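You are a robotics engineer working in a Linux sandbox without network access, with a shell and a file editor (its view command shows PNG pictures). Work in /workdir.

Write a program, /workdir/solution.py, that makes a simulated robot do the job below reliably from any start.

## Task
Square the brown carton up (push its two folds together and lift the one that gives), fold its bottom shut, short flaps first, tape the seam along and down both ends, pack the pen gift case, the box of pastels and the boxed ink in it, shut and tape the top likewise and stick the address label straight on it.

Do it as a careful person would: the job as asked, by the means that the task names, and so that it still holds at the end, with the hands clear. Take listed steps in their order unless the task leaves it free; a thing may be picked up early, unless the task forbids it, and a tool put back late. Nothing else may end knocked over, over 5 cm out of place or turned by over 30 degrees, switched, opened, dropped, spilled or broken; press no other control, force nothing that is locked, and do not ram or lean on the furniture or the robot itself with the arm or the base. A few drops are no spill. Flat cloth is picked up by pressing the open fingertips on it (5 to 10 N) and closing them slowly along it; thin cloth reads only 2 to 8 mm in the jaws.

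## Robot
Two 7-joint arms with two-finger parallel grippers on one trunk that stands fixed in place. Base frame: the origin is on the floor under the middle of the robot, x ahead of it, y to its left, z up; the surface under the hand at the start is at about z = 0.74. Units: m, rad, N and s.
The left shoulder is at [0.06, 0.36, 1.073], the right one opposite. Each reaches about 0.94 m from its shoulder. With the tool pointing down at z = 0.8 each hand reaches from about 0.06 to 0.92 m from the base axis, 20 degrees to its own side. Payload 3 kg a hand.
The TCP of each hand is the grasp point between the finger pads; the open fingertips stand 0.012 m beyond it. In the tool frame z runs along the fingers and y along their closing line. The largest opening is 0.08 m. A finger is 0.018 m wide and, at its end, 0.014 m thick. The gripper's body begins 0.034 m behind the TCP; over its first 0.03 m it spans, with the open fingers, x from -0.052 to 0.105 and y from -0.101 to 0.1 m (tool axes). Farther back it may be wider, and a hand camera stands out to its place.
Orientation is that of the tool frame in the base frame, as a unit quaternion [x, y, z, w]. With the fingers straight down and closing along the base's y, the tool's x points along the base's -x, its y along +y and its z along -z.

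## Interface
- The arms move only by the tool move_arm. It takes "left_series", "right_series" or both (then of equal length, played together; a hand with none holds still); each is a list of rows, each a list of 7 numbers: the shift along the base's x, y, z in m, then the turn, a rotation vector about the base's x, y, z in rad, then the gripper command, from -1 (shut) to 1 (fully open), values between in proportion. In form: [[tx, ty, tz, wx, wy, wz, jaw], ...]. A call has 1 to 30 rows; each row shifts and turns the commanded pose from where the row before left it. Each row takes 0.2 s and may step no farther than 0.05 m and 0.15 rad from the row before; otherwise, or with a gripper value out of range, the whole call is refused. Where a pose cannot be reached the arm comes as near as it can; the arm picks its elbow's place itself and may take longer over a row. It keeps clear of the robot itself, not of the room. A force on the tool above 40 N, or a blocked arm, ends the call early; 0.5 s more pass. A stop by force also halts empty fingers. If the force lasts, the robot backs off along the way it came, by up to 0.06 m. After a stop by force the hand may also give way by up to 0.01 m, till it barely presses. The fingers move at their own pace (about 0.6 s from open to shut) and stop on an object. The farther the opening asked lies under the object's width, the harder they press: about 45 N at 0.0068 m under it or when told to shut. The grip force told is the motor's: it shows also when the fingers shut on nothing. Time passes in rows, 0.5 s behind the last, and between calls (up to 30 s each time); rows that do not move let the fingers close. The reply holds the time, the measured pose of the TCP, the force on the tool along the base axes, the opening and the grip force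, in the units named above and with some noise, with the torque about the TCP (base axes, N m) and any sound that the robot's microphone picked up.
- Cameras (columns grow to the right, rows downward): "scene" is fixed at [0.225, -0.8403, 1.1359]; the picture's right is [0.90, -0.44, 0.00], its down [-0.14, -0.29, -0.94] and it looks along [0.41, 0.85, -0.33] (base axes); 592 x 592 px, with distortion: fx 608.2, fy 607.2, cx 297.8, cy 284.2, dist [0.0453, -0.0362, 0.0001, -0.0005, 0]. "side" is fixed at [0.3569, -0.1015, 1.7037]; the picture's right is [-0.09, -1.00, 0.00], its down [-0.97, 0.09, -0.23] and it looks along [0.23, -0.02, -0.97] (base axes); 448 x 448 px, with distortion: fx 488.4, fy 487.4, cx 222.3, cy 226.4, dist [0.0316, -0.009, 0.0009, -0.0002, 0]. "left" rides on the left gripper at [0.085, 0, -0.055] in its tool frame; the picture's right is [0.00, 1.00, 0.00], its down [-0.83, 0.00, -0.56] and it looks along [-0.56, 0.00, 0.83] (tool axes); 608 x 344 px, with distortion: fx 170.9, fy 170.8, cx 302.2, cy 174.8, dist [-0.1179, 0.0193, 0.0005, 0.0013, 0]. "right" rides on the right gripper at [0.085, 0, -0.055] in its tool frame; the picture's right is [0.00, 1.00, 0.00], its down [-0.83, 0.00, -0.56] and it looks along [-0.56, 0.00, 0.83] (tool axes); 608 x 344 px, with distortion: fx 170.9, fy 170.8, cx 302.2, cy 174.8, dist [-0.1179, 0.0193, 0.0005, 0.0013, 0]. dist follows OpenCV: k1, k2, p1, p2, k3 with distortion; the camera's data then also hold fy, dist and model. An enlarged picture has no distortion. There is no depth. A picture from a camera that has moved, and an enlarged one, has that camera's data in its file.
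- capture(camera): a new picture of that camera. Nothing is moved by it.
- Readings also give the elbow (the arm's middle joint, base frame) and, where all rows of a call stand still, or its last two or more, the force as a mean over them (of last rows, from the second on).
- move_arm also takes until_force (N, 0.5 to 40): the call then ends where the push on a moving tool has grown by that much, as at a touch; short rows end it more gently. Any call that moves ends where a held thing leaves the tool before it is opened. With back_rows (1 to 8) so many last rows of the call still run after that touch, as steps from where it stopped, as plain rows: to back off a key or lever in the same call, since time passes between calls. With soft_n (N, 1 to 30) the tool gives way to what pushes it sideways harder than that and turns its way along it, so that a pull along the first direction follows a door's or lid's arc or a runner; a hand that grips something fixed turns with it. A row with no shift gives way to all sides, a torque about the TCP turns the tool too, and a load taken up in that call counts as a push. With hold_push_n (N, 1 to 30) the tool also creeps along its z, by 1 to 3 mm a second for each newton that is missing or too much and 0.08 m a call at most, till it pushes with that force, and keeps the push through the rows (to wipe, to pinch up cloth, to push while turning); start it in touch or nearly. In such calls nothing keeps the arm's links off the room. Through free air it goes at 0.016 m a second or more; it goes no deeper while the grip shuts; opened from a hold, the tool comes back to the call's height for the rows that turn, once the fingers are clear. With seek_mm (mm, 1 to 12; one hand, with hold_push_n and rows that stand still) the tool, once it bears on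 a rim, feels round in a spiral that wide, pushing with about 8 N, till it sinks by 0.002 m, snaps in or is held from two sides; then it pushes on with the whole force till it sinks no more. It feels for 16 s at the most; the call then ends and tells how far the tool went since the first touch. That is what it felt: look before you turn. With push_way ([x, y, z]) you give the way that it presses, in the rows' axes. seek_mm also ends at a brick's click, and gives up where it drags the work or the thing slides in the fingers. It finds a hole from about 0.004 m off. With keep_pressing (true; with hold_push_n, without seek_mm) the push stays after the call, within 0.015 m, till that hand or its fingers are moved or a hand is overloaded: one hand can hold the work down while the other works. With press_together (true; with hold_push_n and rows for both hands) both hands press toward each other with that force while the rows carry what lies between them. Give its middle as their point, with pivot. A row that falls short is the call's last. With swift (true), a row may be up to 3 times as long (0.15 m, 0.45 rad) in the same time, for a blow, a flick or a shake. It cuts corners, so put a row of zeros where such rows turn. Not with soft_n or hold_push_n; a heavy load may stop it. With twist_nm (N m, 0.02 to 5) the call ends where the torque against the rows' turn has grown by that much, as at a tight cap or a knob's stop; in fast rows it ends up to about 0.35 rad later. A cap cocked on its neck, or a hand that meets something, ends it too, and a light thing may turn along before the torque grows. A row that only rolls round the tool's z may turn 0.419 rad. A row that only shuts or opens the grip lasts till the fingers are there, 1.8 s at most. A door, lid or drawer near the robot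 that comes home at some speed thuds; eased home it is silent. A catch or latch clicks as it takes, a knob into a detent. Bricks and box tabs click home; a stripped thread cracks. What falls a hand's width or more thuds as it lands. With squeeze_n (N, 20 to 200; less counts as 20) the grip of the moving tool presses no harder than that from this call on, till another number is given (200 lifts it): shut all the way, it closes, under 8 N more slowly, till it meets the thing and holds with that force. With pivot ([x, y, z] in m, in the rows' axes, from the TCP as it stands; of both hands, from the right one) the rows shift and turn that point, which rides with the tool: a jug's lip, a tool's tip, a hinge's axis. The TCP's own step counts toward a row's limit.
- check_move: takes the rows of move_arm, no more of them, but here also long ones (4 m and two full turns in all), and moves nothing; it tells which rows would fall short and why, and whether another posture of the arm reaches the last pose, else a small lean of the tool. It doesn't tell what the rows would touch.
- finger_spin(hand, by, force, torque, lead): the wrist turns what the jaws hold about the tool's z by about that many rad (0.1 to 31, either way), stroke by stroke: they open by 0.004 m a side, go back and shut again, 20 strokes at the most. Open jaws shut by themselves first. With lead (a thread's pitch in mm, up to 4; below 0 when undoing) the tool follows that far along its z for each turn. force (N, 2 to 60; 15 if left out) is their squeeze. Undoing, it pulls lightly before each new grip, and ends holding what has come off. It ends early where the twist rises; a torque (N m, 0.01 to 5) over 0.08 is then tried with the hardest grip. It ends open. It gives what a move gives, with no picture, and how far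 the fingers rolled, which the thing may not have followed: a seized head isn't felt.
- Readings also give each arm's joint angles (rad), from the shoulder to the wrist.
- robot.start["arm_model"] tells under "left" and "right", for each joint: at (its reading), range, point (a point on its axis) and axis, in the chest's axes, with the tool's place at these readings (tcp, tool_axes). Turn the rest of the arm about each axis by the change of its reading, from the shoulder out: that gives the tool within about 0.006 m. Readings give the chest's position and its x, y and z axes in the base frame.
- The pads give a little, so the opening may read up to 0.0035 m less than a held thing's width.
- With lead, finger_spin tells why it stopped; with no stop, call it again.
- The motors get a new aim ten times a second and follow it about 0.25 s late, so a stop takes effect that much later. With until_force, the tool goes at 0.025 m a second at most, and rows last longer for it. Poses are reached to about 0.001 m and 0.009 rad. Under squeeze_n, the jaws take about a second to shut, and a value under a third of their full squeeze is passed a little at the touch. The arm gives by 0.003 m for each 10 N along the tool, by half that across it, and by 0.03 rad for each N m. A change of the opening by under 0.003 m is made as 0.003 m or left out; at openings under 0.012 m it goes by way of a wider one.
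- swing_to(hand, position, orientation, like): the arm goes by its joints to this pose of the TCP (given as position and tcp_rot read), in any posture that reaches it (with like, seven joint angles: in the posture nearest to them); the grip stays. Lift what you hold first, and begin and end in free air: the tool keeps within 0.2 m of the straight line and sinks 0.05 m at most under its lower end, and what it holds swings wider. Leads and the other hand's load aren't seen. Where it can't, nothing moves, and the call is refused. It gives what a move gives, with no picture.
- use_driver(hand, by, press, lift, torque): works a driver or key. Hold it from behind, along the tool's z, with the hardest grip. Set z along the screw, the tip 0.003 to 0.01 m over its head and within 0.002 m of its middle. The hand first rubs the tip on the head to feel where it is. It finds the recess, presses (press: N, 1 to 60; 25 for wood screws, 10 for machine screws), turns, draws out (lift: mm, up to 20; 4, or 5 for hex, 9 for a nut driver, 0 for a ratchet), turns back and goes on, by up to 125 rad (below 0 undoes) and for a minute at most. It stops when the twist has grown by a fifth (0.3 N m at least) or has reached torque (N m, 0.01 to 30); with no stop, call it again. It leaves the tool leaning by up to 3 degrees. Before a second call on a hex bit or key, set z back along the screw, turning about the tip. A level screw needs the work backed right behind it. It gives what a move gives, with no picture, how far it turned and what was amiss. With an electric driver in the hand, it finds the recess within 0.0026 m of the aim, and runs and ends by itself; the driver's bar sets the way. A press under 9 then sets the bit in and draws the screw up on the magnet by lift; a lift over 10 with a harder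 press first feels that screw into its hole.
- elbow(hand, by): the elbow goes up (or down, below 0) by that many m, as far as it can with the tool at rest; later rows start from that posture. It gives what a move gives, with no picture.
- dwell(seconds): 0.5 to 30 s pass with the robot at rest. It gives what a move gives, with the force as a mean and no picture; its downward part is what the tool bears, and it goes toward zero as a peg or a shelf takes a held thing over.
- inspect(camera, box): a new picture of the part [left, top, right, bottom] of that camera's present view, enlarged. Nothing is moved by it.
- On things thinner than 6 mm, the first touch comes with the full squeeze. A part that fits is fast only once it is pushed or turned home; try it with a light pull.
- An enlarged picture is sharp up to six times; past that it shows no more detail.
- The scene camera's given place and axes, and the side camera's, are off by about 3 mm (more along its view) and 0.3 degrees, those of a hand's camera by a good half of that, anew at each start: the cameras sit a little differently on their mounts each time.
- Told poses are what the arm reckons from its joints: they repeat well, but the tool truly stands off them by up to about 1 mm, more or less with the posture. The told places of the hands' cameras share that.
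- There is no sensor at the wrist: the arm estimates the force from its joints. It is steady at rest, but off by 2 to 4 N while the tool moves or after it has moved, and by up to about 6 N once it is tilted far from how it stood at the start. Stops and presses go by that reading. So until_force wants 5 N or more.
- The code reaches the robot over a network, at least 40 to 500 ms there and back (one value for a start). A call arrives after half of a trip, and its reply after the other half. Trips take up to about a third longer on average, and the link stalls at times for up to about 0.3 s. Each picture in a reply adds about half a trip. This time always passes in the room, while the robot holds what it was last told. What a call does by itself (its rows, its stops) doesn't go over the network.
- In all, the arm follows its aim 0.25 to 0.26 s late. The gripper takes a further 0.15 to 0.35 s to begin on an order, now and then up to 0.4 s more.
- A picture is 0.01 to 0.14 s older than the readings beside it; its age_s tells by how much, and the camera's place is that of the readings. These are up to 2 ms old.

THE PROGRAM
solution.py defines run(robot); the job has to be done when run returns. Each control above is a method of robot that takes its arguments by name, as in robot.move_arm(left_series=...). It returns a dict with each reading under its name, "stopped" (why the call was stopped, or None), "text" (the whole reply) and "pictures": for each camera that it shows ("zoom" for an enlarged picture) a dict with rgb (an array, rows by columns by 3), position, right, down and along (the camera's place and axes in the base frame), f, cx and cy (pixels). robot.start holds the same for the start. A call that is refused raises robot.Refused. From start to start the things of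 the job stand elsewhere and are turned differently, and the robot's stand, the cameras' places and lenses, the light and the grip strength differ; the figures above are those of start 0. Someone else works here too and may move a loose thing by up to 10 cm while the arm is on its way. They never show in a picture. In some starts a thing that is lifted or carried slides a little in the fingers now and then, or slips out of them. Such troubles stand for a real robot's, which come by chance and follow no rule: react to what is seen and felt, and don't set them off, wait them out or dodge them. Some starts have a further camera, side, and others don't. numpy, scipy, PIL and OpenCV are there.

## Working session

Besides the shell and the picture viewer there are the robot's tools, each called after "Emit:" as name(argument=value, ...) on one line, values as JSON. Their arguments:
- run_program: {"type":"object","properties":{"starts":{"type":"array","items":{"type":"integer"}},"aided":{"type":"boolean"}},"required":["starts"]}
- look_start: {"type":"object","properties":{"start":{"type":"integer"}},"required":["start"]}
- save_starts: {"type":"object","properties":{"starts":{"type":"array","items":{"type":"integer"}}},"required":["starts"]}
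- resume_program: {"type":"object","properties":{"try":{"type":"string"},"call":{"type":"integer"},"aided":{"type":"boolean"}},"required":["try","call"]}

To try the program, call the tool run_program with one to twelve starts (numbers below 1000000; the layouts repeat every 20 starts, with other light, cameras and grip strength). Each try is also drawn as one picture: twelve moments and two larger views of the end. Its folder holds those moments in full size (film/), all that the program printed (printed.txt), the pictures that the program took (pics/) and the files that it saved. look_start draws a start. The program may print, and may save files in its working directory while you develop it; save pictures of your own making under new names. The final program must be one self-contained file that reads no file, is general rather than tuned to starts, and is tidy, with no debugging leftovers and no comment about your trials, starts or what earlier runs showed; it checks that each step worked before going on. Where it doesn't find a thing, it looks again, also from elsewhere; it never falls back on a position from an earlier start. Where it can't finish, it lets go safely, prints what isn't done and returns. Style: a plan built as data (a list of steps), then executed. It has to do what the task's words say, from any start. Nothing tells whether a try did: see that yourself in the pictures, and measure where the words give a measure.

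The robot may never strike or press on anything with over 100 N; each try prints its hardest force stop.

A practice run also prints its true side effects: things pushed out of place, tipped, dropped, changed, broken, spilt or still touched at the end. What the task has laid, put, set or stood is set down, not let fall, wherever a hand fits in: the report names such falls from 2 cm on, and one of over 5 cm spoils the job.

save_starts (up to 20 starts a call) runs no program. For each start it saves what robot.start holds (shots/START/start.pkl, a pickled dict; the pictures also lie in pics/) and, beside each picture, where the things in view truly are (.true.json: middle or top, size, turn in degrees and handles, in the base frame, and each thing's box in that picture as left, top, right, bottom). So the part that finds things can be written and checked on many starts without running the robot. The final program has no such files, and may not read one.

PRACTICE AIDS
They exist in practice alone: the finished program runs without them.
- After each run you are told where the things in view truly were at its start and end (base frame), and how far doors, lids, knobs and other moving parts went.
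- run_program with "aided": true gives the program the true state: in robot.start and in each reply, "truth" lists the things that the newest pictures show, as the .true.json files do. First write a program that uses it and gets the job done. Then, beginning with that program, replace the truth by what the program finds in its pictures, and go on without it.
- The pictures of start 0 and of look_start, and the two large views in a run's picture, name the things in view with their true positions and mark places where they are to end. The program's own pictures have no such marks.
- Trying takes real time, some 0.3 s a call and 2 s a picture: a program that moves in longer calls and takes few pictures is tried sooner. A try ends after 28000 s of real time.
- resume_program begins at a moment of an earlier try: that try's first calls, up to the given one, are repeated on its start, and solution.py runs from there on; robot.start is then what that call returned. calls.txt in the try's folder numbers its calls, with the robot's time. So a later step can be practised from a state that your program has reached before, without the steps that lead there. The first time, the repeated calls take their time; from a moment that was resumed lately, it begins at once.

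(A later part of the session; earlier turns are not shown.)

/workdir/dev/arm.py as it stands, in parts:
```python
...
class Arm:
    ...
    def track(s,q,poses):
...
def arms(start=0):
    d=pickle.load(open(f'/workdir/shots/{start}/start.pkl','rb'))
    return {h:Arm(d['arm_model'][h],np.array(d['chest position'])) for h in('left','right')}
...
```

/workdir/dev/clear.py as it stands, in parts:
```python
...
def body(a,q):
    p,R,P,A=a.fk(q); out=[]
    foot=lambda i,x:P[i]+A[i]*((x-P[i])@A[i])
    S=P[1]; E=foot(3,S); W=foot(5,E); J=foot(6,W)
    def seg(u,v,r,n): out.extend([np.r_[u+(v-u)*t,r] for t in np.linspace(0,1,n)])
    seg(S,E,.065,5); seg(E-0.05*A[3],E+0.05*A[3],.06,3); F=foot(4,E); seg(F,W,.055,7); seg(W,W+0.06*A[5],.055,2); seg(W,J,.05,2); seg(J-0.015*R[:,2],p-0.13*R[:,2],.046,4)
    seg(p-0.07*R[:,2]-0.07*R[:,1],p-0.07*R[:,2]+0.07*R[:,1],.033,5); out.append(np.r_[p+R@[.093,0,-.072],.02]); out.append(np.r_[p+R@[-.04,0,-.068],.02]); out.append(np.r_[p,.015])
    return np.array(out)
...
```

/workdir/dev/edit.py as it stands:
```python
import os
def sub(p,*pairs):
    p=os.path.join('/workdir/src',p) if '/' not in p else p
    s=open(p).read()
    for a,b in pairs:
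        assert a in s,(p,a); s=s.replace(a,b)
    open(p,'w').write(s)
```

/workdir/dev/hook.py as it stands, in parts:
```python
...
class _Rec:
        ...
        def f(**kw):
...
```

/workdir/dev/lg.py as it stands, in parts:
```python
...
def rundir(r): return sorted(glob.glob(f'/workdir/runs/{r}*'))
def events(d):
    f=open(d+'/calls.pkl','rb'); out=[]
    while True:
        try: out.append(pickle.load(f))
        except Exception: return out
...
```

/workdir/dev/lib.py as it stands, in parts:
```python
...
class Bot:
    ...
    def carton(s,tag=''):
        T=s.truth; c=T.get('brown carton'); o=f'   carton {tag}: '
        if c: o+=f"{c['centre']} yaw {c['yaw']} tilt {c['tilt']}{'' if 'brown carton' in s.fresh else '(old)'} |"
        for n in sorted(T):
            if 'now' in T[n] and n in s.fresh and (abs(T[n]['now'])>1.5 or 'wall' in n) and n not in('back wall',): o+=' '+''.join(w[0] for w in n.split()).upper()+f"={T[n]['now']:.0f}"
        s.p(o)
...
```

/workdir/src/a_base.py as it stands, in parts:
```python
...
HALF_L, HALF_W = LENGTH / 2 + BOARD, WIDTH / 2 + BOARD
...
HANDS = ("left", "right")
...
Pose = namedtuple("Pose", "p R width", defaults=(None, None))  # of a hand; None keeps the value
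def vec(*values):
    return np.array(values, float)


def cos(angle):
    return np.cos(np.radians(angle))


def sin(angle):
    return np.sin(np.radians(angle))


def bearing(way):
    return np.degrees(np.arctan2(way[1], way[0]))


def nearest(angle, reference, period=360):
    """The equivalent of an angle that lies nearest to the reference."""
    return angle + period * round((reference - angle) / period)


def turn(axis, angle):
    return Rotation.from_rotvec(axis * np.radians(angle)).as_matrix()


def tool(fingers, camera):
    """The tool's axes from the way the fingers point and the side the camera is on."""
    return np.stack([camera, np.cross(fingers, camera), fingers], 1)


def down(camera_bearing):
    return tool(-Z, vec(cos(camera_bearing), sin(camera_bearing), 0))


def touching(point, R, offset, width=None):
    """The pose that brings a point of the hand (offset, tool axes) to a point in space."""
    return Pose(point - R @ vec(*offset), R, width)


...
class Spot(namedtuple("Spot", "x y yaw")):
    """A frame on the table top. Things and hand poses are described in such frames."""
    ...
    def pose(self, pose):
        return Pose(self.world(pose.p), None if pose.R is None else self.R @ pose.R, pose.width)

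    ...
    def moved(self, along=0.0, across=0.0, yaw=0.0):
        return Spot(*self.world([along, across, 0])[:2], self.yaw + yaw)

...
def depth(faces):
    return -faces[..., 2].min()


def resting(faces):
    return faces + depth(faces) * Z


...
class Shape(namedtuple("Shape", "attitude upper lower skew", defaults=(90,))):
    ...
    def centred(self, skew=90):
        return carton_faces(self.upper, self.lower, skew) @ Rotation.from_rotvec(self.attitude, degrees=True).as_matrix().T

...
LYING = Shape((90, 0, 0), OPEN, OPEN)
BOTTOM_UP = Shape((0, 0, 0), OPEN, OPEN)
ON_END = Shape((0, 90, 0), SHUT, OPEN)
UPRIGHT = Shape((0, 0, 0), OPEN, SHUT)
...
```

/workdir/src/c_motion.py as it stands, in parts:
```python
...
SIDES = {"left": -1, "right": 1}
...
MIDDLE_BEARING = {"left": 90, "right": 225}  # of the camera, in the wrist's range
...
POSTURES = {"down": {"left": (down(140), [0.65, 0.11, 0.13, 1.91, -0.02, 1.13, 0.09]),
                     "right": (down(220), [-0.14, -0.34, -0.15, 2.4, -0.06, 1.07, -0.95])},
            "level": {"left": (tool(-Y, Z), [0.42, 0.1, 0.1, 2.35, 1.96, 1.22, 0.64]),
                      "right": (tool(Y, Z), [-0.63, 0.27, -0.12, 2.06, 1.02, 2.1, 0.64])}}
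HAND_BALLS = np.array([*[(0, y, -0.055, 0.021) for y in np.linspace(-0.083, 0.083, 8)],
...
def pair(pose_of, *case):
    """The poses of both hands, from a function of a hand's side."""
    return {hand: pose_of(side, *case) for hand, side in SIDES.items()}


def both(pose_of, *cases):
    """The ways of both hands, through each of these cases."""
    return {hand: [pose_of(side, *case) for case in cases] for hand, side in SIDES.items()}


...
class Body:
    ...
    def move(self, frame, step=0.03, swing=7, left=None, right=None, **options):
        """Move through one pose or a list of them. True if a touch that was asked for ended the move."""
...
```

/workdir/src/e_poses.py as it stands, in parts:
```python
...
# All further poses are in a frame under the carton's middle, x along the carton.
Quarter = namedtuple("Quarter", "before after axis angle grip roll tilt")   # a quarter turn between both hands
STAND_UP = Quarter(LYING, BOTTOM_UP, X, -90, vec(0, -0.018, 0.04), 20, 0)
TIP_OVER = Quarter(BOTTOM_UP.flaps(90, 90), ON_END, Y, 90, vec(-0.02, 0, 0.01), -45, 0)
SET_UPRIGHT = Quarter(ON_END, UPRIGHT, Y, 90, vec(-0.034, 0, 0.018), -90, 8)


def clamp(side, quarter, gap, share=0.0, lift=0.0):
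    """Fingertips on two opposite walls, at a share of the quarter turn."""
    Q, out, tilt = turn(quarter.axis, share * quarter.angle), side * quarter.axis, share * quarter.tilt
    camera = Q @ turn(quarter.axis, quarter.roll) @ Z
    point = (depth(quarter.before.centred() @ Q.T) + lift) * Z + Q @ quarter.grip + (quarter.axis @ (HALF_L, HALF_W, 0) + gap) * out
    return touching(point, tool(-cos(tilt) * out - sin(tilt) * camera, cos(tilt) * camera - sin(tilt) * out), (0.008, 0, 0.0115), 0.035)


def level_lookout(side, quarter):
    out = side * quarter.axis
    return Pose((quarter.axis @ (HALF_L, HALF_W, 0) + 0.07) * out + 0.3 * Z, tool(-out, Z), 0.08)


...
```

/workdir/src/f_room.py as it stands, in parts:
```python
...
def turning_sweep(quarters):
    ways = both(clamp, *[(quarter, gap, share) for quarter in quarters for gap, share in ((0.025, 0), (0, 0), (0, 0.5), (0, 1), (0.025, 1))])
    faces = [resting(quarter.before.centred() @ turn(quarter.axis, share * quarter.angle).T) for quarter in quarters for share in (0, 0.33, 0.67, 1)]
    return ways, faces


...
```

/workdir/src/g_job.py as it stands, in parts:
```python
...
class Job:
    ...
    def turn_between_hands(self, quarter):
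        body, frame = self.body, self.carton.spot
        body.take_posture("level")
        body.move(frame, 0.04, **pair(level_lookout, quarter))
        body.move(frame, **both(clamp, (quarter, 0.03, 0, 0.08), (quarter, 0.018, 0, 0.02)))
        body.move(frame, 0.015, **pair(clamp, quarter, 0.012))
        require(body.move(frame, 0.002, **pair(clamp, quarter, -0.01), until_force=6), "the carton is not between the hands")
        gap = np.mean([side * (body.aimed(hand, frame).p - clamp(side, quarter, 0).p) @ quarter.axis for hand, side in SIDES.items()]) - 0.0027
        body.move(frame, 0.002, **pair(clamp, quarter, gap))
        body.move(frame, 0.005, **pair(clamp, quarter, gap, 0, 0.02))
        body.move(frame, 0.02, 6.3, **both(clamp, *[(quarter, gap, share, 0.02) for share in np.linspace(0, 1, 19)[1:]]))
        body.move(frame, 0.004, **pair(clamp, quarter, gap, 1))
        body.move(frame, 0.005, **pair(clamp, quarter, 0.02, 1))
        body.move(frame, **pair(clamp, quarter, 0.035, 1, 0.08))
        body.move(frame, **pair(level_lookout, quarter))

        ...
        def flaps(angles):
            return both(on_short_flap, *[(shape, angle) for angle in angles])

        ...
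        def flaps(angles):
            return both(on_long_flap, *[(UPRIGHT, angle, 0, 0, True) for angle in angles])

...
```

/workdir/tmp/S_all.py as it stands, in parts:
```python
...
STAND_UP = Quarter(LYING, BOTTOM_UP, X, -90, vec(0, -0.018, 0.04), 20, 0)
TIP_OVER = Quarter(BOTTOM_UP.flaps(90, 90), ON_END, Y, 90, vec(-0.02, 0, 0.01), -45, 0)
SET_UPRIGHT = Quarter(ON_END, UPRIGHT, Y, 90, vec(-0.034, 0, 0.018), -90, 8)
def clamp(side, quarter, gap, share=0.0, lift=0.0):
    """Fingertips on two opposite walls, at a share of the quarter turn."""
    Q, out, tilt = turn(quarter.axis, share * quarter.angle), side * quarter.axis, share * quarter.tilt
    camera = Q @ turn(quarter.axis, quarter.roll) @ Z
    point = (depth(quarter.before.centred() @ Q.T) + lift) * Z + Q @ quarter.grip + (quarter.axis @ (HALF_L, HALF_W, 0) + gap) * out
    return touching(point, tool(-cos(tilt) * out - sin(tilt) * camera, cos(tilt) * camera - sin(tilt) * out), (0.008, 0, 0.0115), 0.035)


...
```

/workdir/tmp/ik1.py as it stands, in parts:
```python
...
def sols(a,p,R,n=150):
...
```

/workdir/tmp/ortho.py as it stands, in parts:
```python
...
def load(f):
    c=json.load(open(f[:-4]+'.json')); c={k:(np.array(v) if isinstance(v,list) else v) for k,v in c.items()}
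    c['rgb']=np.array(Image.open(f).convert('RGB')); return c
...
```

View /workdir/runs/102_start15/pics/260_zoom.png

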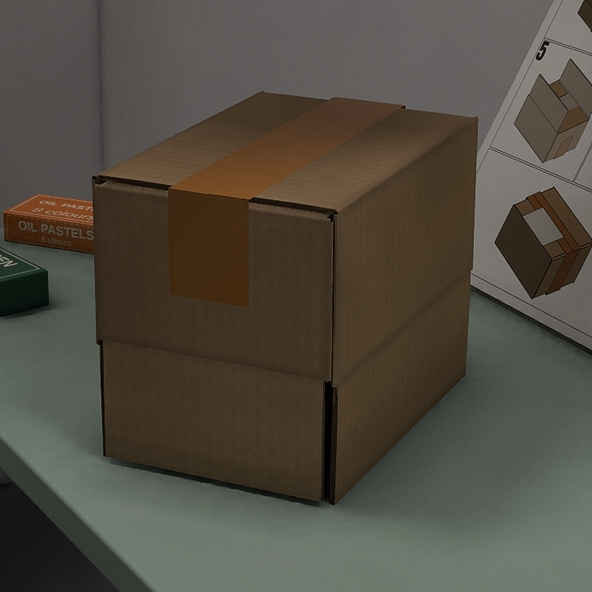

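```bash
cd /workdir; timeout 500 python tmp/t9.py | cut -c1-90; cat > tmp/k1.py <<'EOF'
import sys; sys.path.insert(0,'/workdir/dev'); import mk, arm; S=mk.load(); globals().update({k:v for k,v in S.__dict__.items() if k[0]!='_'})
np.set_printoptions(precision=2,suppress=True,linewidth=200)
A=arm.arms(0); rng=np.random.default_rng(0)
a=A['left']; fr=Spot(.481,-.259,216.4)
for q_,sh in((TIP_OVER,0),(SET_UPRIGHT,1)):
    P=fr.pose(clamp(-1,q_,0,sh)); sols=[]
    for i in range(150):
        q,e,m=a.ik(P.p,P.R,rng.uniform(a.lim[:,0],a.lim[:,1]),80)
        if e<2e-3 and m>0.05 and not any(abs(q-s[0]).max()<0.5 for s in sols): sols.append((q,m))
    for q,m in sorted(sols,key=lambda s:-s[1])[:10]:
        p,R,PP,AA=a.fk(q); print(q,round(m,2),'elbow',PP[3]+AA[3]*((PP[1]-PP[3])@AA[3]))
    print()
EOF
python tmp/k1.py
```

```text
 0 f0.41 l0.21 L0.43 | 0.53 -0.08 -90 m31 | 0.53 -0.23 215 m30 (fix[87, 42, 57] reach18) 1
 1 f0.32 l0.16 L0.43 | 0.43 -0.20 -90 m27 | 0.51 -0.24 215 m26 (fix[34, 34, 30] reach14) 1
 2 f0.36 l0.31 L0.43 | 0.48 0.05 -90 m92 | 0.51 -0.13 220 m25 (fix[34, 53, 60] reach23) 1.
 3 f0.32 l0.21 L0.43 | 0.43 -0.09 -90 m32 | 0.53 -0.23 215 m24 (fix[24, 41, 31] reach19) 1
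 4 f0.32 l0.16 L0.33 | 0.43 -0.11 -90 m88 | 0.43 -0.24 220 m3 (fix[5, 71, 89] reach-6) 1.9
 5 f0.27 l0.31 L0.42 | 0.40 -0.01 -90 m54 | 0.46 -0.23 220 m14 (fix[21, 148, 157] reach13)
 6 f0.41 l0.21 L0.44 | 0.53 -0.03 -90 m32 | 0.53 -0.21 220 m26 (fix[98, 61, 79] reach14) 1
 7 f0.27 l0.26 L0.42 | 0.39 -0.06 -90 m49 | 0.46 -0.24 220 m15 (fix[21, 127, 128] reach3) 
 8 f0.31 l0.16 L0.45 | 0.45 -0.14 -90 m44 | 0.49 -0.22 220 m27 (fix[50, 51, 73] reach15) 2
 9 f0.36 l0.21 L0.43 | 0.48 -0.08 -90 m55 | 0.53 -0.21 220 m27 (fix[40, 75, 96] reach15) 2
10 f0.32 l0.26 L0.39 | 0.43 -0.12 -90 m27 | 0.48 -0.22 220 m18 (fix[18, 89, 84] reach18) 1
11 f0.36 l0.16 L0.46 | 0.48 -0.16 -90 m38 | 0.51 -0.24 215 m26 (fix[85, 27, 60] reach14) 1
12 f0.34 l0.31 L0.34 | 0.46 0.02 -90 m58 | 0.46 -0.01 215 m19 (fix[19, 20, 31] reach34) 2.
13 f0.36 l0.11 L0.41 | 0.50 -0.18 -90 m46 | 0.51 -0.23 215 m25 (fix[45, 36, 58] reach23) 1
14 f0.41 l0.21 L0.45 | 0.53 -0.05 -90 m77 | 0.53 -0.21 215 m33 (fix[106, 86, 104] reach28)
15 f0.32 l0.16 L0.38 | 0.45 -0.11 -90 m86 | 0.45 -0.24 220 m14 (fix[30, 42, 43] reach5) 1.
16 f0.42 l0.21 L0.43 | 0.54 -0.06 -90 m49 | 0.54 -0.23 215 m28 (fix[84, 106, 125] reach16)
17 f0.33 l0.16 L0.40 | 0.45 -0.13 -90 m34 | 0.48 -0.22 220 m20 (fix[30, 52, 70] reach19) 1
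18 f0.33 l0.16 L0.39 | 0.45 -0.16 -90 m38 | 0.45 -0.24 220 m14 (fix[33, 31, 46] reach5) 1.
19 f0.38 l0.16 L0.41 | 0.51 -0.11 -90 m27 | 0.51 -0.24 215 m25 (fix[57, 98, 102] reach13) 
[-1.03 -1.23  2.09  2.13 -2.71  1.    1.6 ] 0.15 elbow [-0.04  0.06  1.14]
[-0.2   1.25  1.06  2.14  2.75  1.04 -0.07] 0.11 elbow [0.38 0.35 1.13]
[ 1.93  0.98 -0.89  2.15 -2.81  1.1   1.37] 0.06 elbow [0.02 0.06 1.21]
[ 2.81 -1.51 -1.98  2.11  2.67  0.93 -0.3 ] 0.05 elbow [0.38 0.39 1.06]

[-0.97 -1.34  2.09  2.04 -2.74  0.81  0.91] 0.12 elbow [-0.06  0.06  1.11]
[ 1.96  1.05 -0.86  2.07 -2.81  0.93  0.61] 0.05 elbow [0.   0.06 1.19]
```

```bash
cd /workdir; cat > tmp/k2.py <<'EOF'
import sys; sys.path.insert(0,'/workdir/dev'); import mk, arm; S=mk.load(); globals().update({k:v for k,v in S.__dict__.items() if k[0]!='_'})
np.set_printoptions(precision=2,suppress=True,linewidth=200)
A=arm.arms(0)
def cl(side,quarter,share,tilt,roll,flip,gap=0,lift=0.02):
    Q,out=turn(quarter.axis,share*quarter.angle),side*quarter.axis
    up=Q@turn(quarter.axis,roll)@Z
    point=(depth(quarter.before.centred()@Q.T)+lift)*Z+Q@quarter.grip+(quarter.axis@(HALF_L,HALF_W,0)+gap)*out
    return touching(point,tool(-cos(tilt)*out-sin(tilt)*up,flip*(sin(tilt)*out-cos(tilt)*up)),(-0.008*flip,0,0.0115),0.035)
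def test(h,fr,qu,tilt,roll,flip):
    a=A[h]; side=SIDES[h]; q=np.array(POSTURES['down'][h][1])
    mid=fr.pose(cl(side,qu,0.5,tilt,roll,flip)); be=nearest(bearing(mid.R[:,0]),MIDDLE_BEARING[h]); b0=bearing(POSTURES['down'][h][0][:,0])%360
    top=np.r_[mid.p[:2],1.08]
    pre=[(top,down(b)) for b in np.linspace(b0,be,3)]
    out=a.track(q,pre+[fr.pose(cl(side,qu,s,tilt,roll,flip))[:2] for s in(0,.25,.5,.75,1)])
    return min(o[2] for o in out[2:]),max(o[1] for o in out[2:]),out
if __name__=='__main__':
  for name,qu,frs in(('tip',TIP_OVER,[Spot(.45,-.24,220),Spot(.53,-.21,215),Spot(.46,-.01,215),Spot(.51,-.13,220)]),('set',SET_UPRIGHT,[Spot(.45,-.24,220),Spot(.53,-.21,215),Spot(.46,-.01,215),Spot(.51,-.13,220)]),('stand',STAND_UP,[Spot(.53,-.3,-90),Spot(.43,-.42,-90),Spot(.48,-.16,-90),Spot(.39,-.27,-90)])):
    for tilt in(35,45,55):
      for flip in(1,-1):
        roll=-45*np.sign(qu.angle)
        print(name,tilt,flip,' | '.join(h[0]+' '+' '.join('%.2f%s'%(m,'!' if e>2e-3 else '') for m,e,_ in [test(h,fr,qu,tilt,roll,flip) for fr in frs]) for h in HANDS))
EOF
timeout 550 python tmp/k2.py
```

```text
tip 35 1 l 0.18 0.14 0.00! 0.12 | r 0.20 0.28 0.16 0.26
tip 35 -1 l 0.00! 0.00! 0.00! 0.00! | r 0.68 0.81 0.57 0.78
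tip 45 1 l 0.14 0.42 0.00 0.39 | r 0.10 0.20 0.12 0.20
tip 45 -1 l 0.10 0.19 0.29 0.00 | r 0.66 0.83 0.57 0.79
tip 55 1 l 0.56 0.49 0.04 0.44 | r 0.03 0.13 0.07 0.13
tip 55 -1 l 0.29 0.27 0.30 0.00 | r 0.54 0.72 0.56 0.70
set 35 1 l 0.14 0.06 0.00! 0.03 | r 0.32 0.34 0.07 0.30
set 35 -1 l 0.00! 0.00! 0.00! 0.00! | r 0.69 0.78 0.56 0.75
set 45 1 l 0.14 0.31 0.00 0.29 | r 0.18 0.23 0.01 0.18
set 45 -1 l 0.10 0.13 0.23 0.00 | r 0.67 0.81 0.56 0.77
set 55 1 l 0.52 0.44 0.23 0.24 | r 0.00! 0.08 0.00! 0.05
set 55 -1 l 0.27 0.27 0.29 0.00 | r 0.56 0.73 0.56 0.72
stand 35 1 l 0.00! 0.00! 0.21 0.00! | r 0.05 0.03 0.00! 0.00!
stand 35 -1 l 0.00! 0.00! 0.00! 0.00! | r 0.51 0.43 0.28 0.08
stand 45 1 l 0.00! 0.00! 0.00! 0.00! | r 0.02 0.00! 0.00! 0.00!
stand 45 -1 l 0.00! 0.08 0.00! 0.00! | r 0.46 0.38 0.26 0.03
stand 55 1 l 0.00! 0.20 0.00! 0.33 | r 0.00! 0.00! 0.00! 0.00!
stand 55 -1 l 0.00! 0.07 0.00! 0.00! | r 0.42 0.32 0.24 0.00
```

```bash
cd /workdir; cat > tmp/k3.py <<'EOF'
from k2 import *
for fr in (Spot(.45,-.24,220),Spot(.46,-.01,215),Spot(.51,-.13,220)):
  for flip in(1,-1):
    for tilt in (55,65):
        m,e,out=test('left',fr,TIP_OVER,tilt,-45,flip); print(fr,flip,tilt,round(m,2),out[3][0],out[5][0],out[7][0])
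EOF
cd tmp; timeout 550 python k3.py
```

```text
Spot(x=0.45, y=-0.24, yaw=220) 1 55 0.56 [ 0.73  0.41  0.18  2.12  1.8   0.57 -1.36] [ 1.59  0.36 -0.48  2.24  0.77 -0.02 -0.46] [ 2.3   1.06 -1.18  2.18 -0.01  0.18  0.4 ]
Spot(x=0.45, y=-0.24, yaw=220) 1 65 0.79 [ 0.73  0.43  0.15  2.08  1.46  0.65 -1.08] [ 1.27  0.29 -0.26  2.22  0.03  0.21  0.13] [ 1.34  0.49 -0.16  1.98 -1.18  0.85  1.06]
Spot(x=0.45, y=-0.24, yaw=220) -1 55 0.29 [-0.24  1.04  1.01  2.21 -0.84 -0.14 -2.59] [ 0.59  0.33  0.3   2.18 -1.17  0.09 -2.02] [ 1.08  0.46  0.11  2.05 -1.54  0.85 -1.86]
Spot(x=0.45, y=-0.24, yaw=220) -1 65 0.23 [-0.33  1.13  1.16  2.18 -0.64  0.18 -2.83] [ 0.47  0.33  0.49  2.18 -0.64  0.28 -2.53] [ 1.12  0.49  0.09  1.97 -1.28  0.93 -2.05]
Spot(x=0.46, y=-0.01, yaw=215) 1 55 0.04 [ 0.54  0.14 -0.13  2.52  1.46  0.94 -1.5 ] [ 0.76 -0.07  0.09  2.61  1.7   0.07 -1.78] [ 2.51  1.23 -1.2   2.52  2.4   0.17 -1.85]
Spot(x=0.46, y=-0.01, yaw=215) 1 65 0.24 [ 0.55  0.17 -0.13  2.45  1.22  0.98 -1.33] [ 0.67 -0.12  0.11  2.72  0.7   0.14 -0.85] [-0.75 -0.96  1.6   2.69 -1.08 -0.2   1.1 ]
Spot(x=0.46, y=-0.01, yaw=215) -1 55 0.3 [ 1.98 -1.32 -1.89  2.59 -0.9   0.38 -3.07] [ 1.99 -0.83 -1.59  2.65 -1.75  0.42 -2.28] [ 1.15  0.04 -0.32  2.66 -2.15  0.63 -1.5 ]
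Spot(x=0.46, y=-0.01, yaw=215) -1 65 0.27 [ 2.02 -1.31 -1.82  2.5  -0.77  0.61 -3.12] [ 2.   -0.79 -1.51  2.63 -1.38  0.55 -2.52] [ 1.03  0.04 -0.17  2.63 -1.8   0.65 -1.78]
Spot(x=0.51, y=-0.13, yaw=220) 1 55 0.44 [ 0.5   0.34  0.15  2.24  1.61  0.73 -1.38] [ 0.99  0.21 -0.02  2.34  1.19 -0.06 -1.1 ] [ 2.24  1.11 -1.07  2.31  1.13 -0.05 -0.67]
Spot(x=0.51, y=-0.13, yaw=220) 1 65 0.65 [ 0.49  0.36  0.14  2.18  1.31  0.8  -1.15] [ 0.98  0.17 -0.15  2.39  0.24  0.16 -0.26] [ 1.13  0.33 -0.15  2.22 -1.44  0.72  1.16]
Spot(x=0.51, y=-0.13, yaw=220) -1 55 0.0 [-0.68  1.22  1.17  2.32 -0.88  0.12 -2.84] [ 0.13  0.27  0.51  2.33 -1.24 -0.04 -2.18] [ 0.86  0.31  0.1   2.27 -1.8   0.72 -1.74]
Spot(x=0.51, y=-0.13, yaw=220) -1 65 0.01 [-0.68  1.23  1.25  2.25 -0.66  0.39 -3.  ] [-0.2   0.3   0.93  2.35 -0.72  0.23 -2.68] [ 0.87  0.33  0.12  2.22 -1.5   0.79 -1.98]
```

```bash
cd /workdir; python3 - <<'EOF'
import sys; sys.path.insert(0,'dev')
from edit import sub
sub('src/e_poses.py',('''Quarter = namedtuple("Quarter", "before after axis angle grip roll tilt")   # a quarter turn between both hands
STAND_UP = Quarter(LYING, BOTTOM_UP, X, -90, vec(0, -0.018, 0.04), 20, 0)
TIP_OVER = Quarter(BOTTOM_UP.flaps(90, 90), ON_END, Y, 90, vec(-0.02, 0, 0.01), -45, 0)
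SET_UPRIGHT = Quarter(ON_END, UPRIGHT, Y, 90, vec(-0.034, 0, 0.018), -90, 8)
''','''class Quarter(namedtuple("Quarter", "before after axis angle grip roll tilts swing")):
    """A quarter turn between both hands. The left wrist can't point along its arm, so the carton may be swung round meanwhile."""

    def heading(self, share):
        return turn(Z, self.swing * min(1, 2.5 * share))

    def attitude(self, share):
        return self.heading(share) @ turn(self.axis, share * self.angle)


STAND_UP = Quarter(LYING, BOTTOM_UP, X, -90, vec(0, -0.018, 0.04), 20, (0, 0), 0)
TIP_OVER = Quarter(BOTTOM_UP.flaps(90, 90), ON_END, Y, 90, vec(-0.02, 0, 0.01), -45, (25, 0), -25)
SET_UPRIGHT = Quarter(ON_END, UPRIGHT, Y, 90, vec(-0.034, 0, 0.018), -90, (0, 8), 0)
'''),('''    Q, out, tilt = turn(quarter.axis, share * quarter.angle), side * quarter.axis, share * quarter.tilt
    camera = Q @ turn(quarter.axis, quarter.roll) @ Z
''','''    Q, tilt = quarter.attitude(share), np.interp(share, (0, 0.4, 1), (quarter.tilts[0] * (side < 0), 0, quarter.tilts[1]))
    out, camera = side * Q @ quarter.axis, Q @ turn(quarter.axis, quarter.roll) @ Z
'''),('''def level_lookout(side, quarter):
    out = side * quarter.axis
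''','''def level_lookout(side, quarter):
    out = side * quarter.heading(1) @ quarter.axis
'''))
sub('src/f_room.py',('''    ways = both(clamp, *[(quarter, gap, share) for quarter in quarters for gap, share in ((0.025, 0), (0, 0), (0, 0.5), (0, 1), (0.025, 1))])
    faces = [resting(quarter.before.centred() @ turn(quarter.axis, share * quarter.angle).T) for quarter in quarters for share in (0, 0.33, 0.67, 1)]
    return ways, faces
''','''    ways, faces, heading = {hand: [] for hand in HANDS}, [], np.eye(3)
    for quarter in quarters:
        for hand, way in both(clamp, *[(quarter, *case) for case in ((0.025, 0), (0, 0), (0, 0.5), (0, 1), (0.025, 1))]).items():
            ways[hand] += [Pose(heading @ pose.p, heading @ pose.R, pose.width) for pose in way]
        faces += [resting(quarter.before.centred() @ (heading @ quarter.attitude(share)).T) for share in (0, 0.33, 0.67, 1)]
        heading = heading @ quarter.heading(1)
    return ways, faces
'''))
sub('src/g_job.py',('''        body.move(frame, 0.004, **pair(clamp, quarter, gap, 1))
''','''        body.move(frame, 0.004, **pair(clamp, quarter, gap, 1))
        self.carton = self.carton._replace(spot=frame.moved(yaw=quarter.swing))
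'''))
EOF
cat > tmp/k4.py <<'EOF'
import sys; sys.path.insert(0,'/workdir/dev'); import mk, arm; S=mk.load(); globals().update({k:v for k,v in S.__dict__.items() if k[0]!='_'})
np.set_printoptions(precision=2,suppress=True,linewidth=200)
A=arm.arms(0)
def plain(a,q,poses):
    out=[]
    for p,R in poses:
        x,Rx,_,_=a.fk(q); w=Rotation.from_matrix(R@Rx.T).as_rotvec(); n=int(max(np.linalg.norm(p-x)/0.02,np.linalg.norm(w)/0.08))+1; worst=(9,0)
        for k in range(1,n+1):
            pk,Rk=x+(p-x)*k/n,Rotation.from_rotvec(w*k/n).as_matrix()@Rx
            for it in range(4):
                y,Ry,P,AA=a.fk(q); e=np.r_[pk-y,0.3*Rotation.from_matrix(Rk@Ry.T).as_rotvec()]
                J=np.vstack([np.cross(AA,y-P).T,0.3*AA.T]); q=q+J.T@np.linalg.solve(J@J.T+1e-5*np.eye(6),e)
            m=np.minimum(q-a.lim[:,0],a.lim[:,1]-q); worst=min(worst,(m.min(),m.argmin()+1))
        out.append((q,worst))
    return out
if __name__=='__main__':
 for fr in [Spot(.45,-.24,220),Spot(.43,-.24,222),Spot(.53,-.21,220),Spot(.46,-.01,215),Spot(.51,-.13,220)]:
  for qu,f in((TIP_OVER,fr),(SET_UPRIGHT,fr.moved(yaw=TIP_OVER.swing))):
    for h,s in SIDES.items():
        P=[level_lookout(s,qu),clamp(s,qu,.03,0,.08)]+[clamp(s,qu,0,x,.02) for x in np.linspace(0,1,6)]+[clamp(s,qu,.02,1),clamp(s,qu,.035,1,.08),level_lookout(s,qu)]
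        o=plain(A[h],np.array(POSTURES['level'][h][1]),[f.pose(p)[:2] for p in P])
        print(tuple(f),h[0],' '.join('%.2f/%d'%w for q,w in o))
EOF
python tmp/k4.py; timeout 500 python tmp/t9.py 1 | cut -c1-200
```

```text
(0.45, -0.24, 220) l 0.34/5 0.07/5 0.07/5 0.07/5 0.13/5 0.27/5 0.26/5 0.24/5 0.24/5 0.26/5 0.28/5
(0.45, -0.24, 220) r 0.93/4 0.79/7 0.81/7 0.93/7 0.86/4 0.85/4 0.85/4 0.86/4 0.90/4 0.89/4 0.89/4
(np.float64(0.45), np.float64(-0.24), 195) l 0.34/5 0.33/7 0.35/7 0.33/5 0.30/5 0.31/5 0.29/5 0.22/5 0.23/5 0.24/5 0.27/5
(np.float64(0.45), np.float64(-0.24), 195) r 0.93/4 0.07/7 0.09/7 0.23/7 0.53/7 0.85/7 0.86/4 0.83/4 0.87/4 0.85/4 0.85/4
(0.43, -0.24, 222) l 0.23/5 -0.05/5 -0.05/5 -0.04/5 0.02/5 0.18/5 0.17/5 0.15/5 0.16/5 0.17/5 0.18/5
(0.43, -0.24, 222) r 0.91/4 0.82/7 0.84/7 0.96/7 0.83/4 0.82/4 0.82/4 0.82/4 0.87/4 0.87/4 0.87/4
(np.float64(0.43), np.float64(-0.24), 197) l 0.23/5 0.24/5 0.26/5 0.23/5 0.21/5 0.21/5 0.20/5 0.12/5 0.13/5 0.14/5 0.16/5
(np.float64(0.43), np.float64(-0.24), 197) r 0.91/4 0.09/7 0.11/7 0.25/7 0.55/7 0.85/4 0.83/4 0.80/4 0.83/4 0.82/4 0.83/4
(0.53, -0.21, 220) l 0.53/5 0.32/5 0.29/5 0.29/5 0.32/5 0.44/5 0.42/5 0.39/5 0.40/5 0.42/5 0.45/5
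(0.53, -0.21, 220) r 0.98/4 0.60/7 0.63/7 0.77/7 0.97/2 1.08/4 1.08/2 1.01/2 0.95/2 0.98/2 1.12/4
(np.float64(0.53), np.float64(-0.21), 195) l 0.53/5 0.22/7 0.24/7 0.37/7 0.47/5 0.47/5 0.46/5 0.40/5 0.40/5 0.41/5 0.46/5
(np.float64(0.53), np.float64(-0.21), 195) r 0.98/4 -0.06/7 -0.04/7 0.09/7 0.40/7 0.72/7 1.04/2 1.01/2 0.94/2 0.98/2 1.07/4
(0.46, -0.01, 215) l 0.27/4 0.21/4 0.25/4 0.35/4 0.36/4 0.42/4 0.42/4 0.43/4 0.46/4 0.34/4 0.27/4
(0.46, -0.01, 215) r 0.63/4 0.66/7 0.68/7 0.81/7 0.71/4 0.70/4 0.70/4 0.70/4 0.74/4 0.67/4 0.64/4
(np.float64(0.46), np.float64(-0.01), 190) l 0.27/4 0.19/7 0.22/7 0.37/7 0.46/4 0.46/4 0.46/4 0.46/4 0.46/4 0.34/4 0.27/4
(np.float64(0.46), np.float64(-0.01), 190) r 0.63/4 0.04/7 0.06/7 0.21/7 0.52/7 0.73/4 0.72/4 0.70/4 0.72/4 0.63/4 0.62/4
(0.51, -0.13, 220) l 0.47/4 0.41/5 0.37/5 0.37/5 0.41/5 0.53/5 0.52/5 0.50/5 0.51/5 0.53/5 0.47/4
(0.51, -0.13, 220) r 0.92/4 0.61/7 0.63/7 0.76/7 0.96/4 0.95/4 0.95/4 0.95/4 0.99/4 0.96/4 0.96/4
(np.float64(0.51), np.float64(-0.13), 195) l 0.47/4 0.20/7 0.23/7 0.37/7 0.55/5 0.56/5 0.55/5 0.48/5 0.49/5 0.51/5 0.47/4
(np.float64(0.51), np.float64(-0.13), 195) r 0.92/4 -0.05/7 -0.02/7 0.11/7 0.42/7 0.74/7 0.96/4 0.93/4 0.96/4 0.92/4 0.92/4
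 0 f0.41 l0.21 L0.43 | 0.53 -0.08 -90 m31 | 0.53 -0.23 215 m30 (fix[87, 42, 41] reach18) tap(-0,-2,0) pas(-2,2,0) G12 17 13 8 1.9s
 1 f0.32 l0.16 L0.43 | 0.43 -0.20 -90 m27 | 0.47 -0.24 220 m14 (fix[62, 31, 22] reach2) tap(14,-0,0) pas(16,4,0) G12 9 7 8 4.6s
 2 f0.36 l0.31 L0.43 | 0.48 0.05 -90 m92 | 0.51 -0.13 220 m25 (fix[38, 53, 60] reach23) tap(6,-10,0) ink(4,4,0) G14 15 8 12 2.2s
 3 f0.32 l0.21 L0.43 | 0.43 -0.09 -90 m32 | 0.48 -0.23 220 m20 (fix[53, 33, 26] reach8) pen(-0,2,0) ink(2,2,0) G7 14 23 18 1.9s
 4 f0.32 l0.16 L0.33 | 0.43 -0.11 -90 m88 | 0.43 -0.24 220 m3 (fix[5, 71, 89] reach-6) tap(-0,-6,0) pen(-0,6,0) G15 13 40 13 2.0s
 5 f0.27 l0.31 L0.42 | 0.40 -0.01 -90 m54 | 0.46 -0.23 220 m14 (fix[21, 116, 94] reach13) tap(18,-10,0) pas(-2,4,0) G9 35 25 22 3.6s
 6 f0.41 l0.21 L0.44 | 0.53 -0.03 -90 m32 | 0.53 -0.21 220 m26 (fix[98, 60, 58] reach14) pen(-0,2,0) pas(-2,2,50) ink(24,-2,0) G11 15 10 17 5.2s
 7 f0.27 l0.26 L0.42 | 0.39 -0.06 -90 m49 | 0.46 -0.24 220 m15 (fix[21, 80, 64] reach3) tap(20,-6,0) G12 11 42 12 2.6s
 8 f0.31 l0.16 L0.45 | 0.45 -0.14 -90 m44 | 0.51 -0.24 215 m25 (fix[46, 35, 33] reach15) tap(8,-6,0) pen(-0,4,-25) pas(-2,4,-25) ink(14,-0,25) G13 16 14 13 2.9s
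 9 f0.36 l0.21 L0.43 | 0.48 -0.08 -90 m55 | 0.49 -0.21 220 m29 (fix[68, 69, 68] reach24) tap(6,-0,0) pen(-0,-0,-50) G13 16 35 12 2.0s
10 f0.32 l0.26 L0.39 | 0.43 -0.12 -90 m27 | 0.48 -0.22 220 m18 (fix[18, 57, 44] reach18) tap(12,-4,0) pas(-2,2,-50) ink(-0,-0,25) G15 31 12 19 9.1s
11 f0.36 l0.16 L0.46 | 0.48 -0.16 -90 m38 | 0.51 -0.24 215 m25 (fix[85, 27, 25] reach14) tap(4,-6,25) pen(-0,2,0) pas(-2,2,-50) ink(14,-4,0) G12 13 18 11 5.5s
12 f0.34 l0.31 L0.34 | 0.46 0.02 -90 m58 | 0.46 -0.01 215 m19 (fix[19, 20, 31] reach34) tap(8,-0,-25) pen(2,6,-50) pas(2,-0,25) ink(2,2,-25) G12 24 18 13 2.3s
13 f0.36 l0.11 L0.41 | 0.50 -0.18 -90 m46 | 0.51 -0.23 215 m25 (fix[45, 36, 33] reach23) tap(12,-2,0) pen(-2,10,0) pas(-6,8,50) ink(2,4,0) G21 15 13 15 2.8s
14 f0.41 l0.21 L0.45 | 0.53 -0.05 -90 m77 | 0.53 -0.21 215 m33 (fix[106, 86, 85] reach28) tap(4,-4,0) pen(-0,2,0) pas(-0,-0,25) ink(-2,2,0) G12 24 32 12 2.0s
15 f0.32 l0.16 L0.38 | 0.45 -0.11 -90 m86 | 0.45 -0.24 220 m14 (fix[34, 42, 43] reach5) pen(-0,2,0) ink(2,2,0) G9 14 10 21 1.8s
16 f0.42 l0.21 L0.43 | 0.54 -0.06 -90 m49 | 0.54 -0.23 215 m28 (fix[84, 79, 85] reach16) tap(8,-2,0) pas(-4,4,50) G13 10 38 9 3.8s
17 f0.33 l0.16 L0.40 | 0.45 -0.13 -90 m34 | 0.49 -0.22 220 m22 (fix[22, 30, 30] reach15) tap(14,-6,0) pen(6,10,-50) pas(4,4,25) ink(22,-0,0) G16 27 21 21 5.9s
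18 f0.33 l0.16 L0.39 | 0.45 -0.16 -90 m38 | 0.45 -0.24 220 m14 (fix[37, 31, 38] reach5) tap(2,-2,0) pen(4,4,25) pas(-0,4,-50) G13 22 8 12 3.8s
19 f0.38 l0.16 L0.41 | 0.51 -0.11 -90 m27 | 0.51 -0.24 215 m25 (fix[57, 61, 69] reach13) tap(10,-6,0) pen(-0,4,0) pas(-0,6,0) G12 13 26 14 2.1s
```

```bash
cd /workdir; cat > tmp/k5.py <<'EOF'
from k4 import *
import lg
A.update(arm.arms(15))
for run in ('098','102'):
  E=lg.events(lg.rundir(run)[0]); prev=None
  for k,n,x in E:
    r=x if k=='start' else x['r'] if k=='call' else None
    if r is None or 'left_joint angles' not in r: continue
    if k=='call' and x['name']=='move_arm' and prev and not r['stopped']:
      for h in HANDS:
        rows=x['kw'].get(h+'_series')
        if not rows: continue
        a=A[h]; q=np.array(prev[h+'_joint angles']); p,R,_,_=a.fk(q); P=[]
        for row in rows: p=p+row[:3]; R=Rotation.from_rotvec(row[3:6]).as_matrix()@R; P.append((p,R))
        q1=plain(a,q,P)[-1][0]; qt=np.array(r[h+'_joint angles'])
        if abs(q1-qt).max()>0.08: print(run,n,h[0],len(rows),q,'->',qt,'d',q1-qt)
    prev=r
EOF
cd tmp; python k5.py | cut -c1-190 | head -50
```

```text
098 97 l 3 [0.32 0.07 0.19 2.35 1.96 1.23 0.65] -> [0.52 0.3  0.19 2.13 2.08 1.13 0.57] d [-0.08  0.01  0.08 -0.   -0.02 -0.03 -0.01]
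098 161 l 10 [ 0.55  0.    0.43  2.04 -0.    1.11  1.6 ] -> [ 0.64  0.32  0.44  1.7  -0.22  1.18  1.76] d [ 0.2   0.49 -0.07 -0.55 -0.2   0.1   0.08]
098 162 l 10 [ 0.64  0.32  0.44  1.7  -0.22  1.18  1.76] -> [ 0.64  0.32  0.44  1.7  -0.21  1.18  1.76] d [ 0.01  0.05 -0.01  0.07 -0.03 -0.12  0.03]
102 165 l 10 [ 0.44 -0.01  0.54  2.05  0.01  1.1   1.6 ] -> [ 0.52  0.26  0.55  1.78 -0.2   1.15  1.76] d [ 0.26  0.55 -0.1  -0.62 -0.27  0.13  0.11]
102 204 r 23 [-1.02  0.75  1.02  1.52  0.72  2.07  1.19] -> [-2.48  0.46  1.92  2.19 -0.48  1.17 -0.37] d [ 0.62 -0.79 -0.82  0.01  0.81 -0.05 -0.62]
102 221 l 6 [ 0.53  0.07 -0.03  2.35  1.97  1.24  0.66] -> [0.19 0.03 0.69 2.45 2.85 0.92 0.16] d [ 0.6   0.03 -0.48 -0.02  0.36  0.01 -0.21]
102 221 r 6 [-0.63  0.27 -0.12  2.06  1.02  2.1   0.64] -> [-0.46  0.6   0.06  1.64  0.85  2.24  0.67] d [ 0.04  0.09  0.04 -0.12 -0.03  0.04  0.01]
```

```bash
cd /workdir; cat > tmp/k6.py <<'EOF'
from k4 import *
def family(a,q,steps):
    p,R,_,_=a.fk(q); out=[]; last=None
    for sg in(1,-1):
        x=q.copy(); last=None
        for i in range(steps):
            y,Ry,P,AA=a.fk(x); J=np.vstack([np.cross(AA,y-P).T,0.3*AA.T]); n=np.linalg.svd(J)[2][-1]
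            n=n*sg*np.sign(n[0]) if last is None else n*np.sign(n@last); last=n
            x=plain(a,x+0.1*n,[(p,R)])[0][0]
            if i%4==3: out.append(x)
    return [q]+out
TIP=TIP_OVER._replace(tilts=(28,0),swing=-30)
for h,s in SIDES.items():
  for q in family(A[h],np.array(POSTURES['level'][h][1]),32):
    res=[]
    for qu,frs in((TIP,[Spot(.43,-.24,222),Spot(.53,-.21,220),Spot(.46,-.01,215),Spot(.51,-.13,220)]),(SET_UPRIGHT,[Spot(.43,-.24,192),Spot(.53,-.21,185),Spot(.46,-.01,185),Spot(.51,-.13,190)]),(STAND_UP,[Spot(.53,-.3,-90),Spot(.43,-.42,-90),Spot(.48,-.16,-90),Spot(.39,-.27,-90)])):
        P=[level_lookout(s,qu),clamp(s,qu,.03,0,.08)]+[clamp(s,qu,0,x,.02) for x in np.linspace(0,1,6)]+[clamp(s,qu,.02,1),clamp(s,qu,.035,1,.08),level_lookout(s,qu)]
        res.append(min(w for f in frs for _,w in plain(A[h],q,[f.pose(p)[:2] for p in P])))
    p,R,PP,AA=A[h].fk(q)
    print(h[0],q,' '.join('%.2f/%d'%w for w in res),PP[3]+AA[3]*((PP[1]-PP[3])@AA[3]))
EOF
cd tmp; timeout 570 python k6.py
```

```text
l [0.42 0.1  0.1  2.35 1.96 1.22 0.64] 0.02/5 0.08/7 0.34/7 [0.16 0.31 1.38]
l [ 0.7   0.1  -0.18  2.35  1.97  1.24  0.65] 0.03/5 0.03/7 0.30/7 [0.16 0.3  1.38]
l [ 0.98  0.11 -0.47  2.35  1.99  1.27  0.66] 0.03/5 -0.02/7 0.25/7 [0.15 0.29 1.38]
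l [ 1.26  0.13 -0.75  2.36  2.01  1.3   0.67] 0.03/5 -0.06/7 0.21/7 [0.15 0.28 1.38]
l [ 1.53  0.19 -1.04  2.36  2.04  1.35  0.69] -0.13/5 -0.11/7 0.11/5 [0.14 0.26 1.38]
l [ 1.76  0.31 -1.29  2.37  2.11  1.46  0.74] -0.32/5 -0.16/5 0.02/5 [0.12 0.23 1.37]
l [ 1.89  0.55 -1.45  2.4   2.24  1.64  0.84] -0.41/5 -0.21/5 -0.07/5 [0.08 0.17 1.34]
l [ 1.93  0.81 -1.52  2.42  2.41  1.82  0.98] -0.51/5 -0.27/5 -0.17/5 [0.05 0.11 1.29]
l [ 1.95  1.07 -1.55  2.45  2.62  1.96  1.15] -0.62/5 -0.34/5 -0.30/5 [0.03 0.07 1.22]
l [0.14 0.11 0.38 2.35 1.95 1.2  0.63] 0.01/5 0.12/7 0.37/7 [0.16 0.31 1.38]
l [-0.14  0.13  0.67  2.35  1.93  1.16  0.62] -0.02/5 0.17/7 0.40/7 [0.17 0.32 1.38]
l [-0.41  0.17  0.95  2.34  1.9   1.11  0.6 ] -0.05/5 0.18/7 0.42/7 [0.18 0.34 1.38]
l [-0.65  0.28  1.22  2.33  1.85  1.01  0.57] -0.10/5 0.19/7 0.43/7 [0.2  0.37 1.37]
l [-0.8   0.5   1.41  2.32  1.76  0.82  0.53] -0.15/5 0.19/7 0.43/7 [0.23 0.42 1.34]
l [-0.84  0.77  1.52  2.31  1.63  0.58  0.49] -0.22/5 0.17/7 0.39/2 [0.27 0.47 1.3 ]
l [-0.84  1.04  1.6   2.31  1.48  0.34  0.5 ] -0.30/5 -0.11/2 0.23/2 [0.3  0.51 1.24]
l [-0.83  1.27  1.66  2.34  1.26  0.14  0.59] -0.91/2 -1.05/2 -0.63/2 [0.32 0.53 1.17]
r [-0.63  0.27 -0.12  2.06  1.02  2.1   0.64] 0.54/4 -0.02/7 0.32/7 [ 0.19 -0.46  1.36]
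r [-0.36  0.29 -0.41  2.05  1.06  2.16  0.61] 0.54/4 0.01/7 0.36/7 [ 0.2  -0.45  1.35]
r [-0.11  0.34 -0.69  2.04  1.1   2.23  0.57] 0.54/4 0.03/7 0.39/7 [ 0.22 -0.43  1.35]
r [ 0.13  0.45 -0.97  2.03  1.16  2.34  0.52] 0.54/4 0.04/7 0.42/7 [ 0.25 -0.4   1.34]
r [ 0.3   0.62 -1.21  2.01  1.25  2.5   0.45] 0.52/2 0.04/7 0.43/7 [ 0.28 -0.37  1.31]
r [ 0.39  0.86 -1.39  1.99  1.35  2.71  0.37] 0.39/6 -0.00/7 0.35/6 [ 0.32 -0.34  1.27]
r [ 0.42  1.12 -1.54  1.97  1.48  2.93  0.3 ] 0.04/6 -0.10/6 0.18/6 [ 0.35 -0.32  1.21]
r [ 0.41  1.37 -1.67  1.97  1.66  3.14  0.3 ] -0.38/6 -0.90/2 -0.10/6 [ 0.38 -0.31  1.14]
r [ 0.4   1.51 -1.73  2.02  1.93  3.27  0.48] -0.33/6 -0.33/6 -0.58/6 [ 0.38 -0.31  1.11]
r [-0.9   0.27  0.17  2.07  0.99  2.05  0.67] 0.53/7 -0.05/7 0.28/7 [ 0.17 -0.48  1.36]
r [-1.17  0.29  0.45  2.07  0.95  1.99  0.71] 0.46/7 -0.09/7 0.23/7 [ 0.16 -0.49  1.35]
r [-1.42  0.35  0.74  2.08  0.9   1.92  0.75] 0.40/7 -0.13/7 0.18/7 [ 0.14 -0.51  1.35]
r [-1.66  0.45  1.01  2.1   0.82  1.83  0.82] 0.35/7 -0.17/7 0.14/7 [ 0.11 -0.54  1.34]
r [-1.84  0.63  1.23  2.12  0.71  1.7   0.93] 0.30/7 -0.20/7 0.09/7 [ 0.08 -0.58  1.31]
r [-1.94  0.87  1.38  2.14  0.54  1.57  1.08] 0.25/7 -0.26/7 0.02/7 [ 0.04 -0.62  1.26]
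r [-1.99  1.14  1.48  2.16  0.35  1.47  1.26] 0.15/2 -0.34/7 -0.07/7 [ 0.02 -0.66  1.2 ]
r [-2.01  1.4   1.55  2.18  0.14  1.41  1.45] -0.05/2 -0.45/7 -0.21/7 [ 0.   -0.68  1.13]
```

```bash
cd /workdir; cat > tmp/k7.py <<'EOF'
from k4 import *
Q={'left':[0.42,0.1,0.1,2.35,1.96,1.22,0.64],'right':[-0.36,0.29,-0.41,2.05,1.06,2.16,0.61]}
T=[Spot(.43,-.24,222),Spot(.53,-.21,220),Spot(.46,-.01,215),Spot(.51,-.13,220)]
def show(qu,frs):
    o=''
    for h,s in SIDES.items():
        P=[level_lookout(s,qu),clamp(s,qu,.03,0,.08)]+[clamp(s,qu,0,x,.02) for x in np.linspace(0,1,6)]+[clamp(s,qu,.02,1),clamp(s,qu,.035,1,.08),level_lookout(s,qu)]
        R=[[w for _,w in plain(A[h],np.array(Q[h]),[f.pose(p)[:2] for p in P])] for f in frs]
        o+=h[0]+' '+' '.join('%.2f/%d'%min(c) for c in list(zip(*R))[1:8])+' | '
    print(qu.roll,qu.tilts,qu.swing,o)
for roll,t,sw in((-45,35,-30),(-52,30,-30),(-52,35,-30),(-52,35,-35)): show(TIP_OVER._replace(roll=roll,tilts=(t,0),swing=sw),T)
for roll in(-78,-72): show(SET_UPRIGHT._replace(roll=roll),[f.moved(yaw=-30) for f in T])
EOF
cd tmp; timeout 570 python k7.py
```

```text
-45 (35, 0) -30 l 0.23/5 0.21/5 0.15/5 0.17/5 0.32/5 0.30/5 0.28/5 | r 0.59/4 0.69/7 0.76/2 0.63/4 0.62/4 0.62/4 0.63/4 | 
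-52 (30, 0) -30 l 0.14/5 0.14/5 0.14/5 0.18/5 0.32/5 0.30/5 0.29/5 | r 0.55/7 0.57/7 0.69/7 0.63/4 0.62/4 0.62/4 0.63/4 | 
-52 (35, 0) -30 l 0.27/5 0.28/5 0.20/5 0.22/5 0.32/5 0.30/5 0.29/5 | r 0.55/7 0.57/7 0.69/7 0.63/4 0.62/4 0.62/4 0.63/4 | 
-52 (35, 0) -35 l 0.29/4 0.28/5 0.27/5 0.31/5 0.46/5 0.44/5 0.42/5 | r 0.49/4 0.57/7 0.69/7 0.56/4 0.54/4 0.55/4 0.55/4 | 
-78 (0, 8) 0 l 0.35/7 0.38/7 0.37/5 0.35/5 0.35/5 0.31/5 0.23/5 | r 0.20/7 0.23/7 0.36/7 0.67/4 0.65/4 0.64/4 0.62/4 | 
-72 (0, 8) 0 l 0.36/4 0.40/5 0.37/5 0.35/5 0.35/5 0.30/5 0.21/5 | r 0.31/7 0.33/7 0.47/7 0.67/4 0.65/4 0.63/4 0.62/4 | 
```

```bash
cd /workdir; python3 - <<'EOF'
import sys; sys.path.insert(0,'dev')
from edit import sub
sub('src/e_poses.py',('-45, (25, 0), -25)','-50, (33, 0), -30)'),('0.018), -90, (0, 8), 0)','0.018), -78, (0, 8), 0)'))
sub('src/c_motion.py',('[-0.63, 0.27, -0.12, 2.06, 1.02, 2.1, 0.64]','[-0.36, 0.29, -0.41, 2.05, 1.06, 2.16, 0.61]'))
EOF
dev/go stop=1 snap=2 from=102:10
```

```text
resume 102_start15 call 217 (10, 'tip the carton on its end')
```

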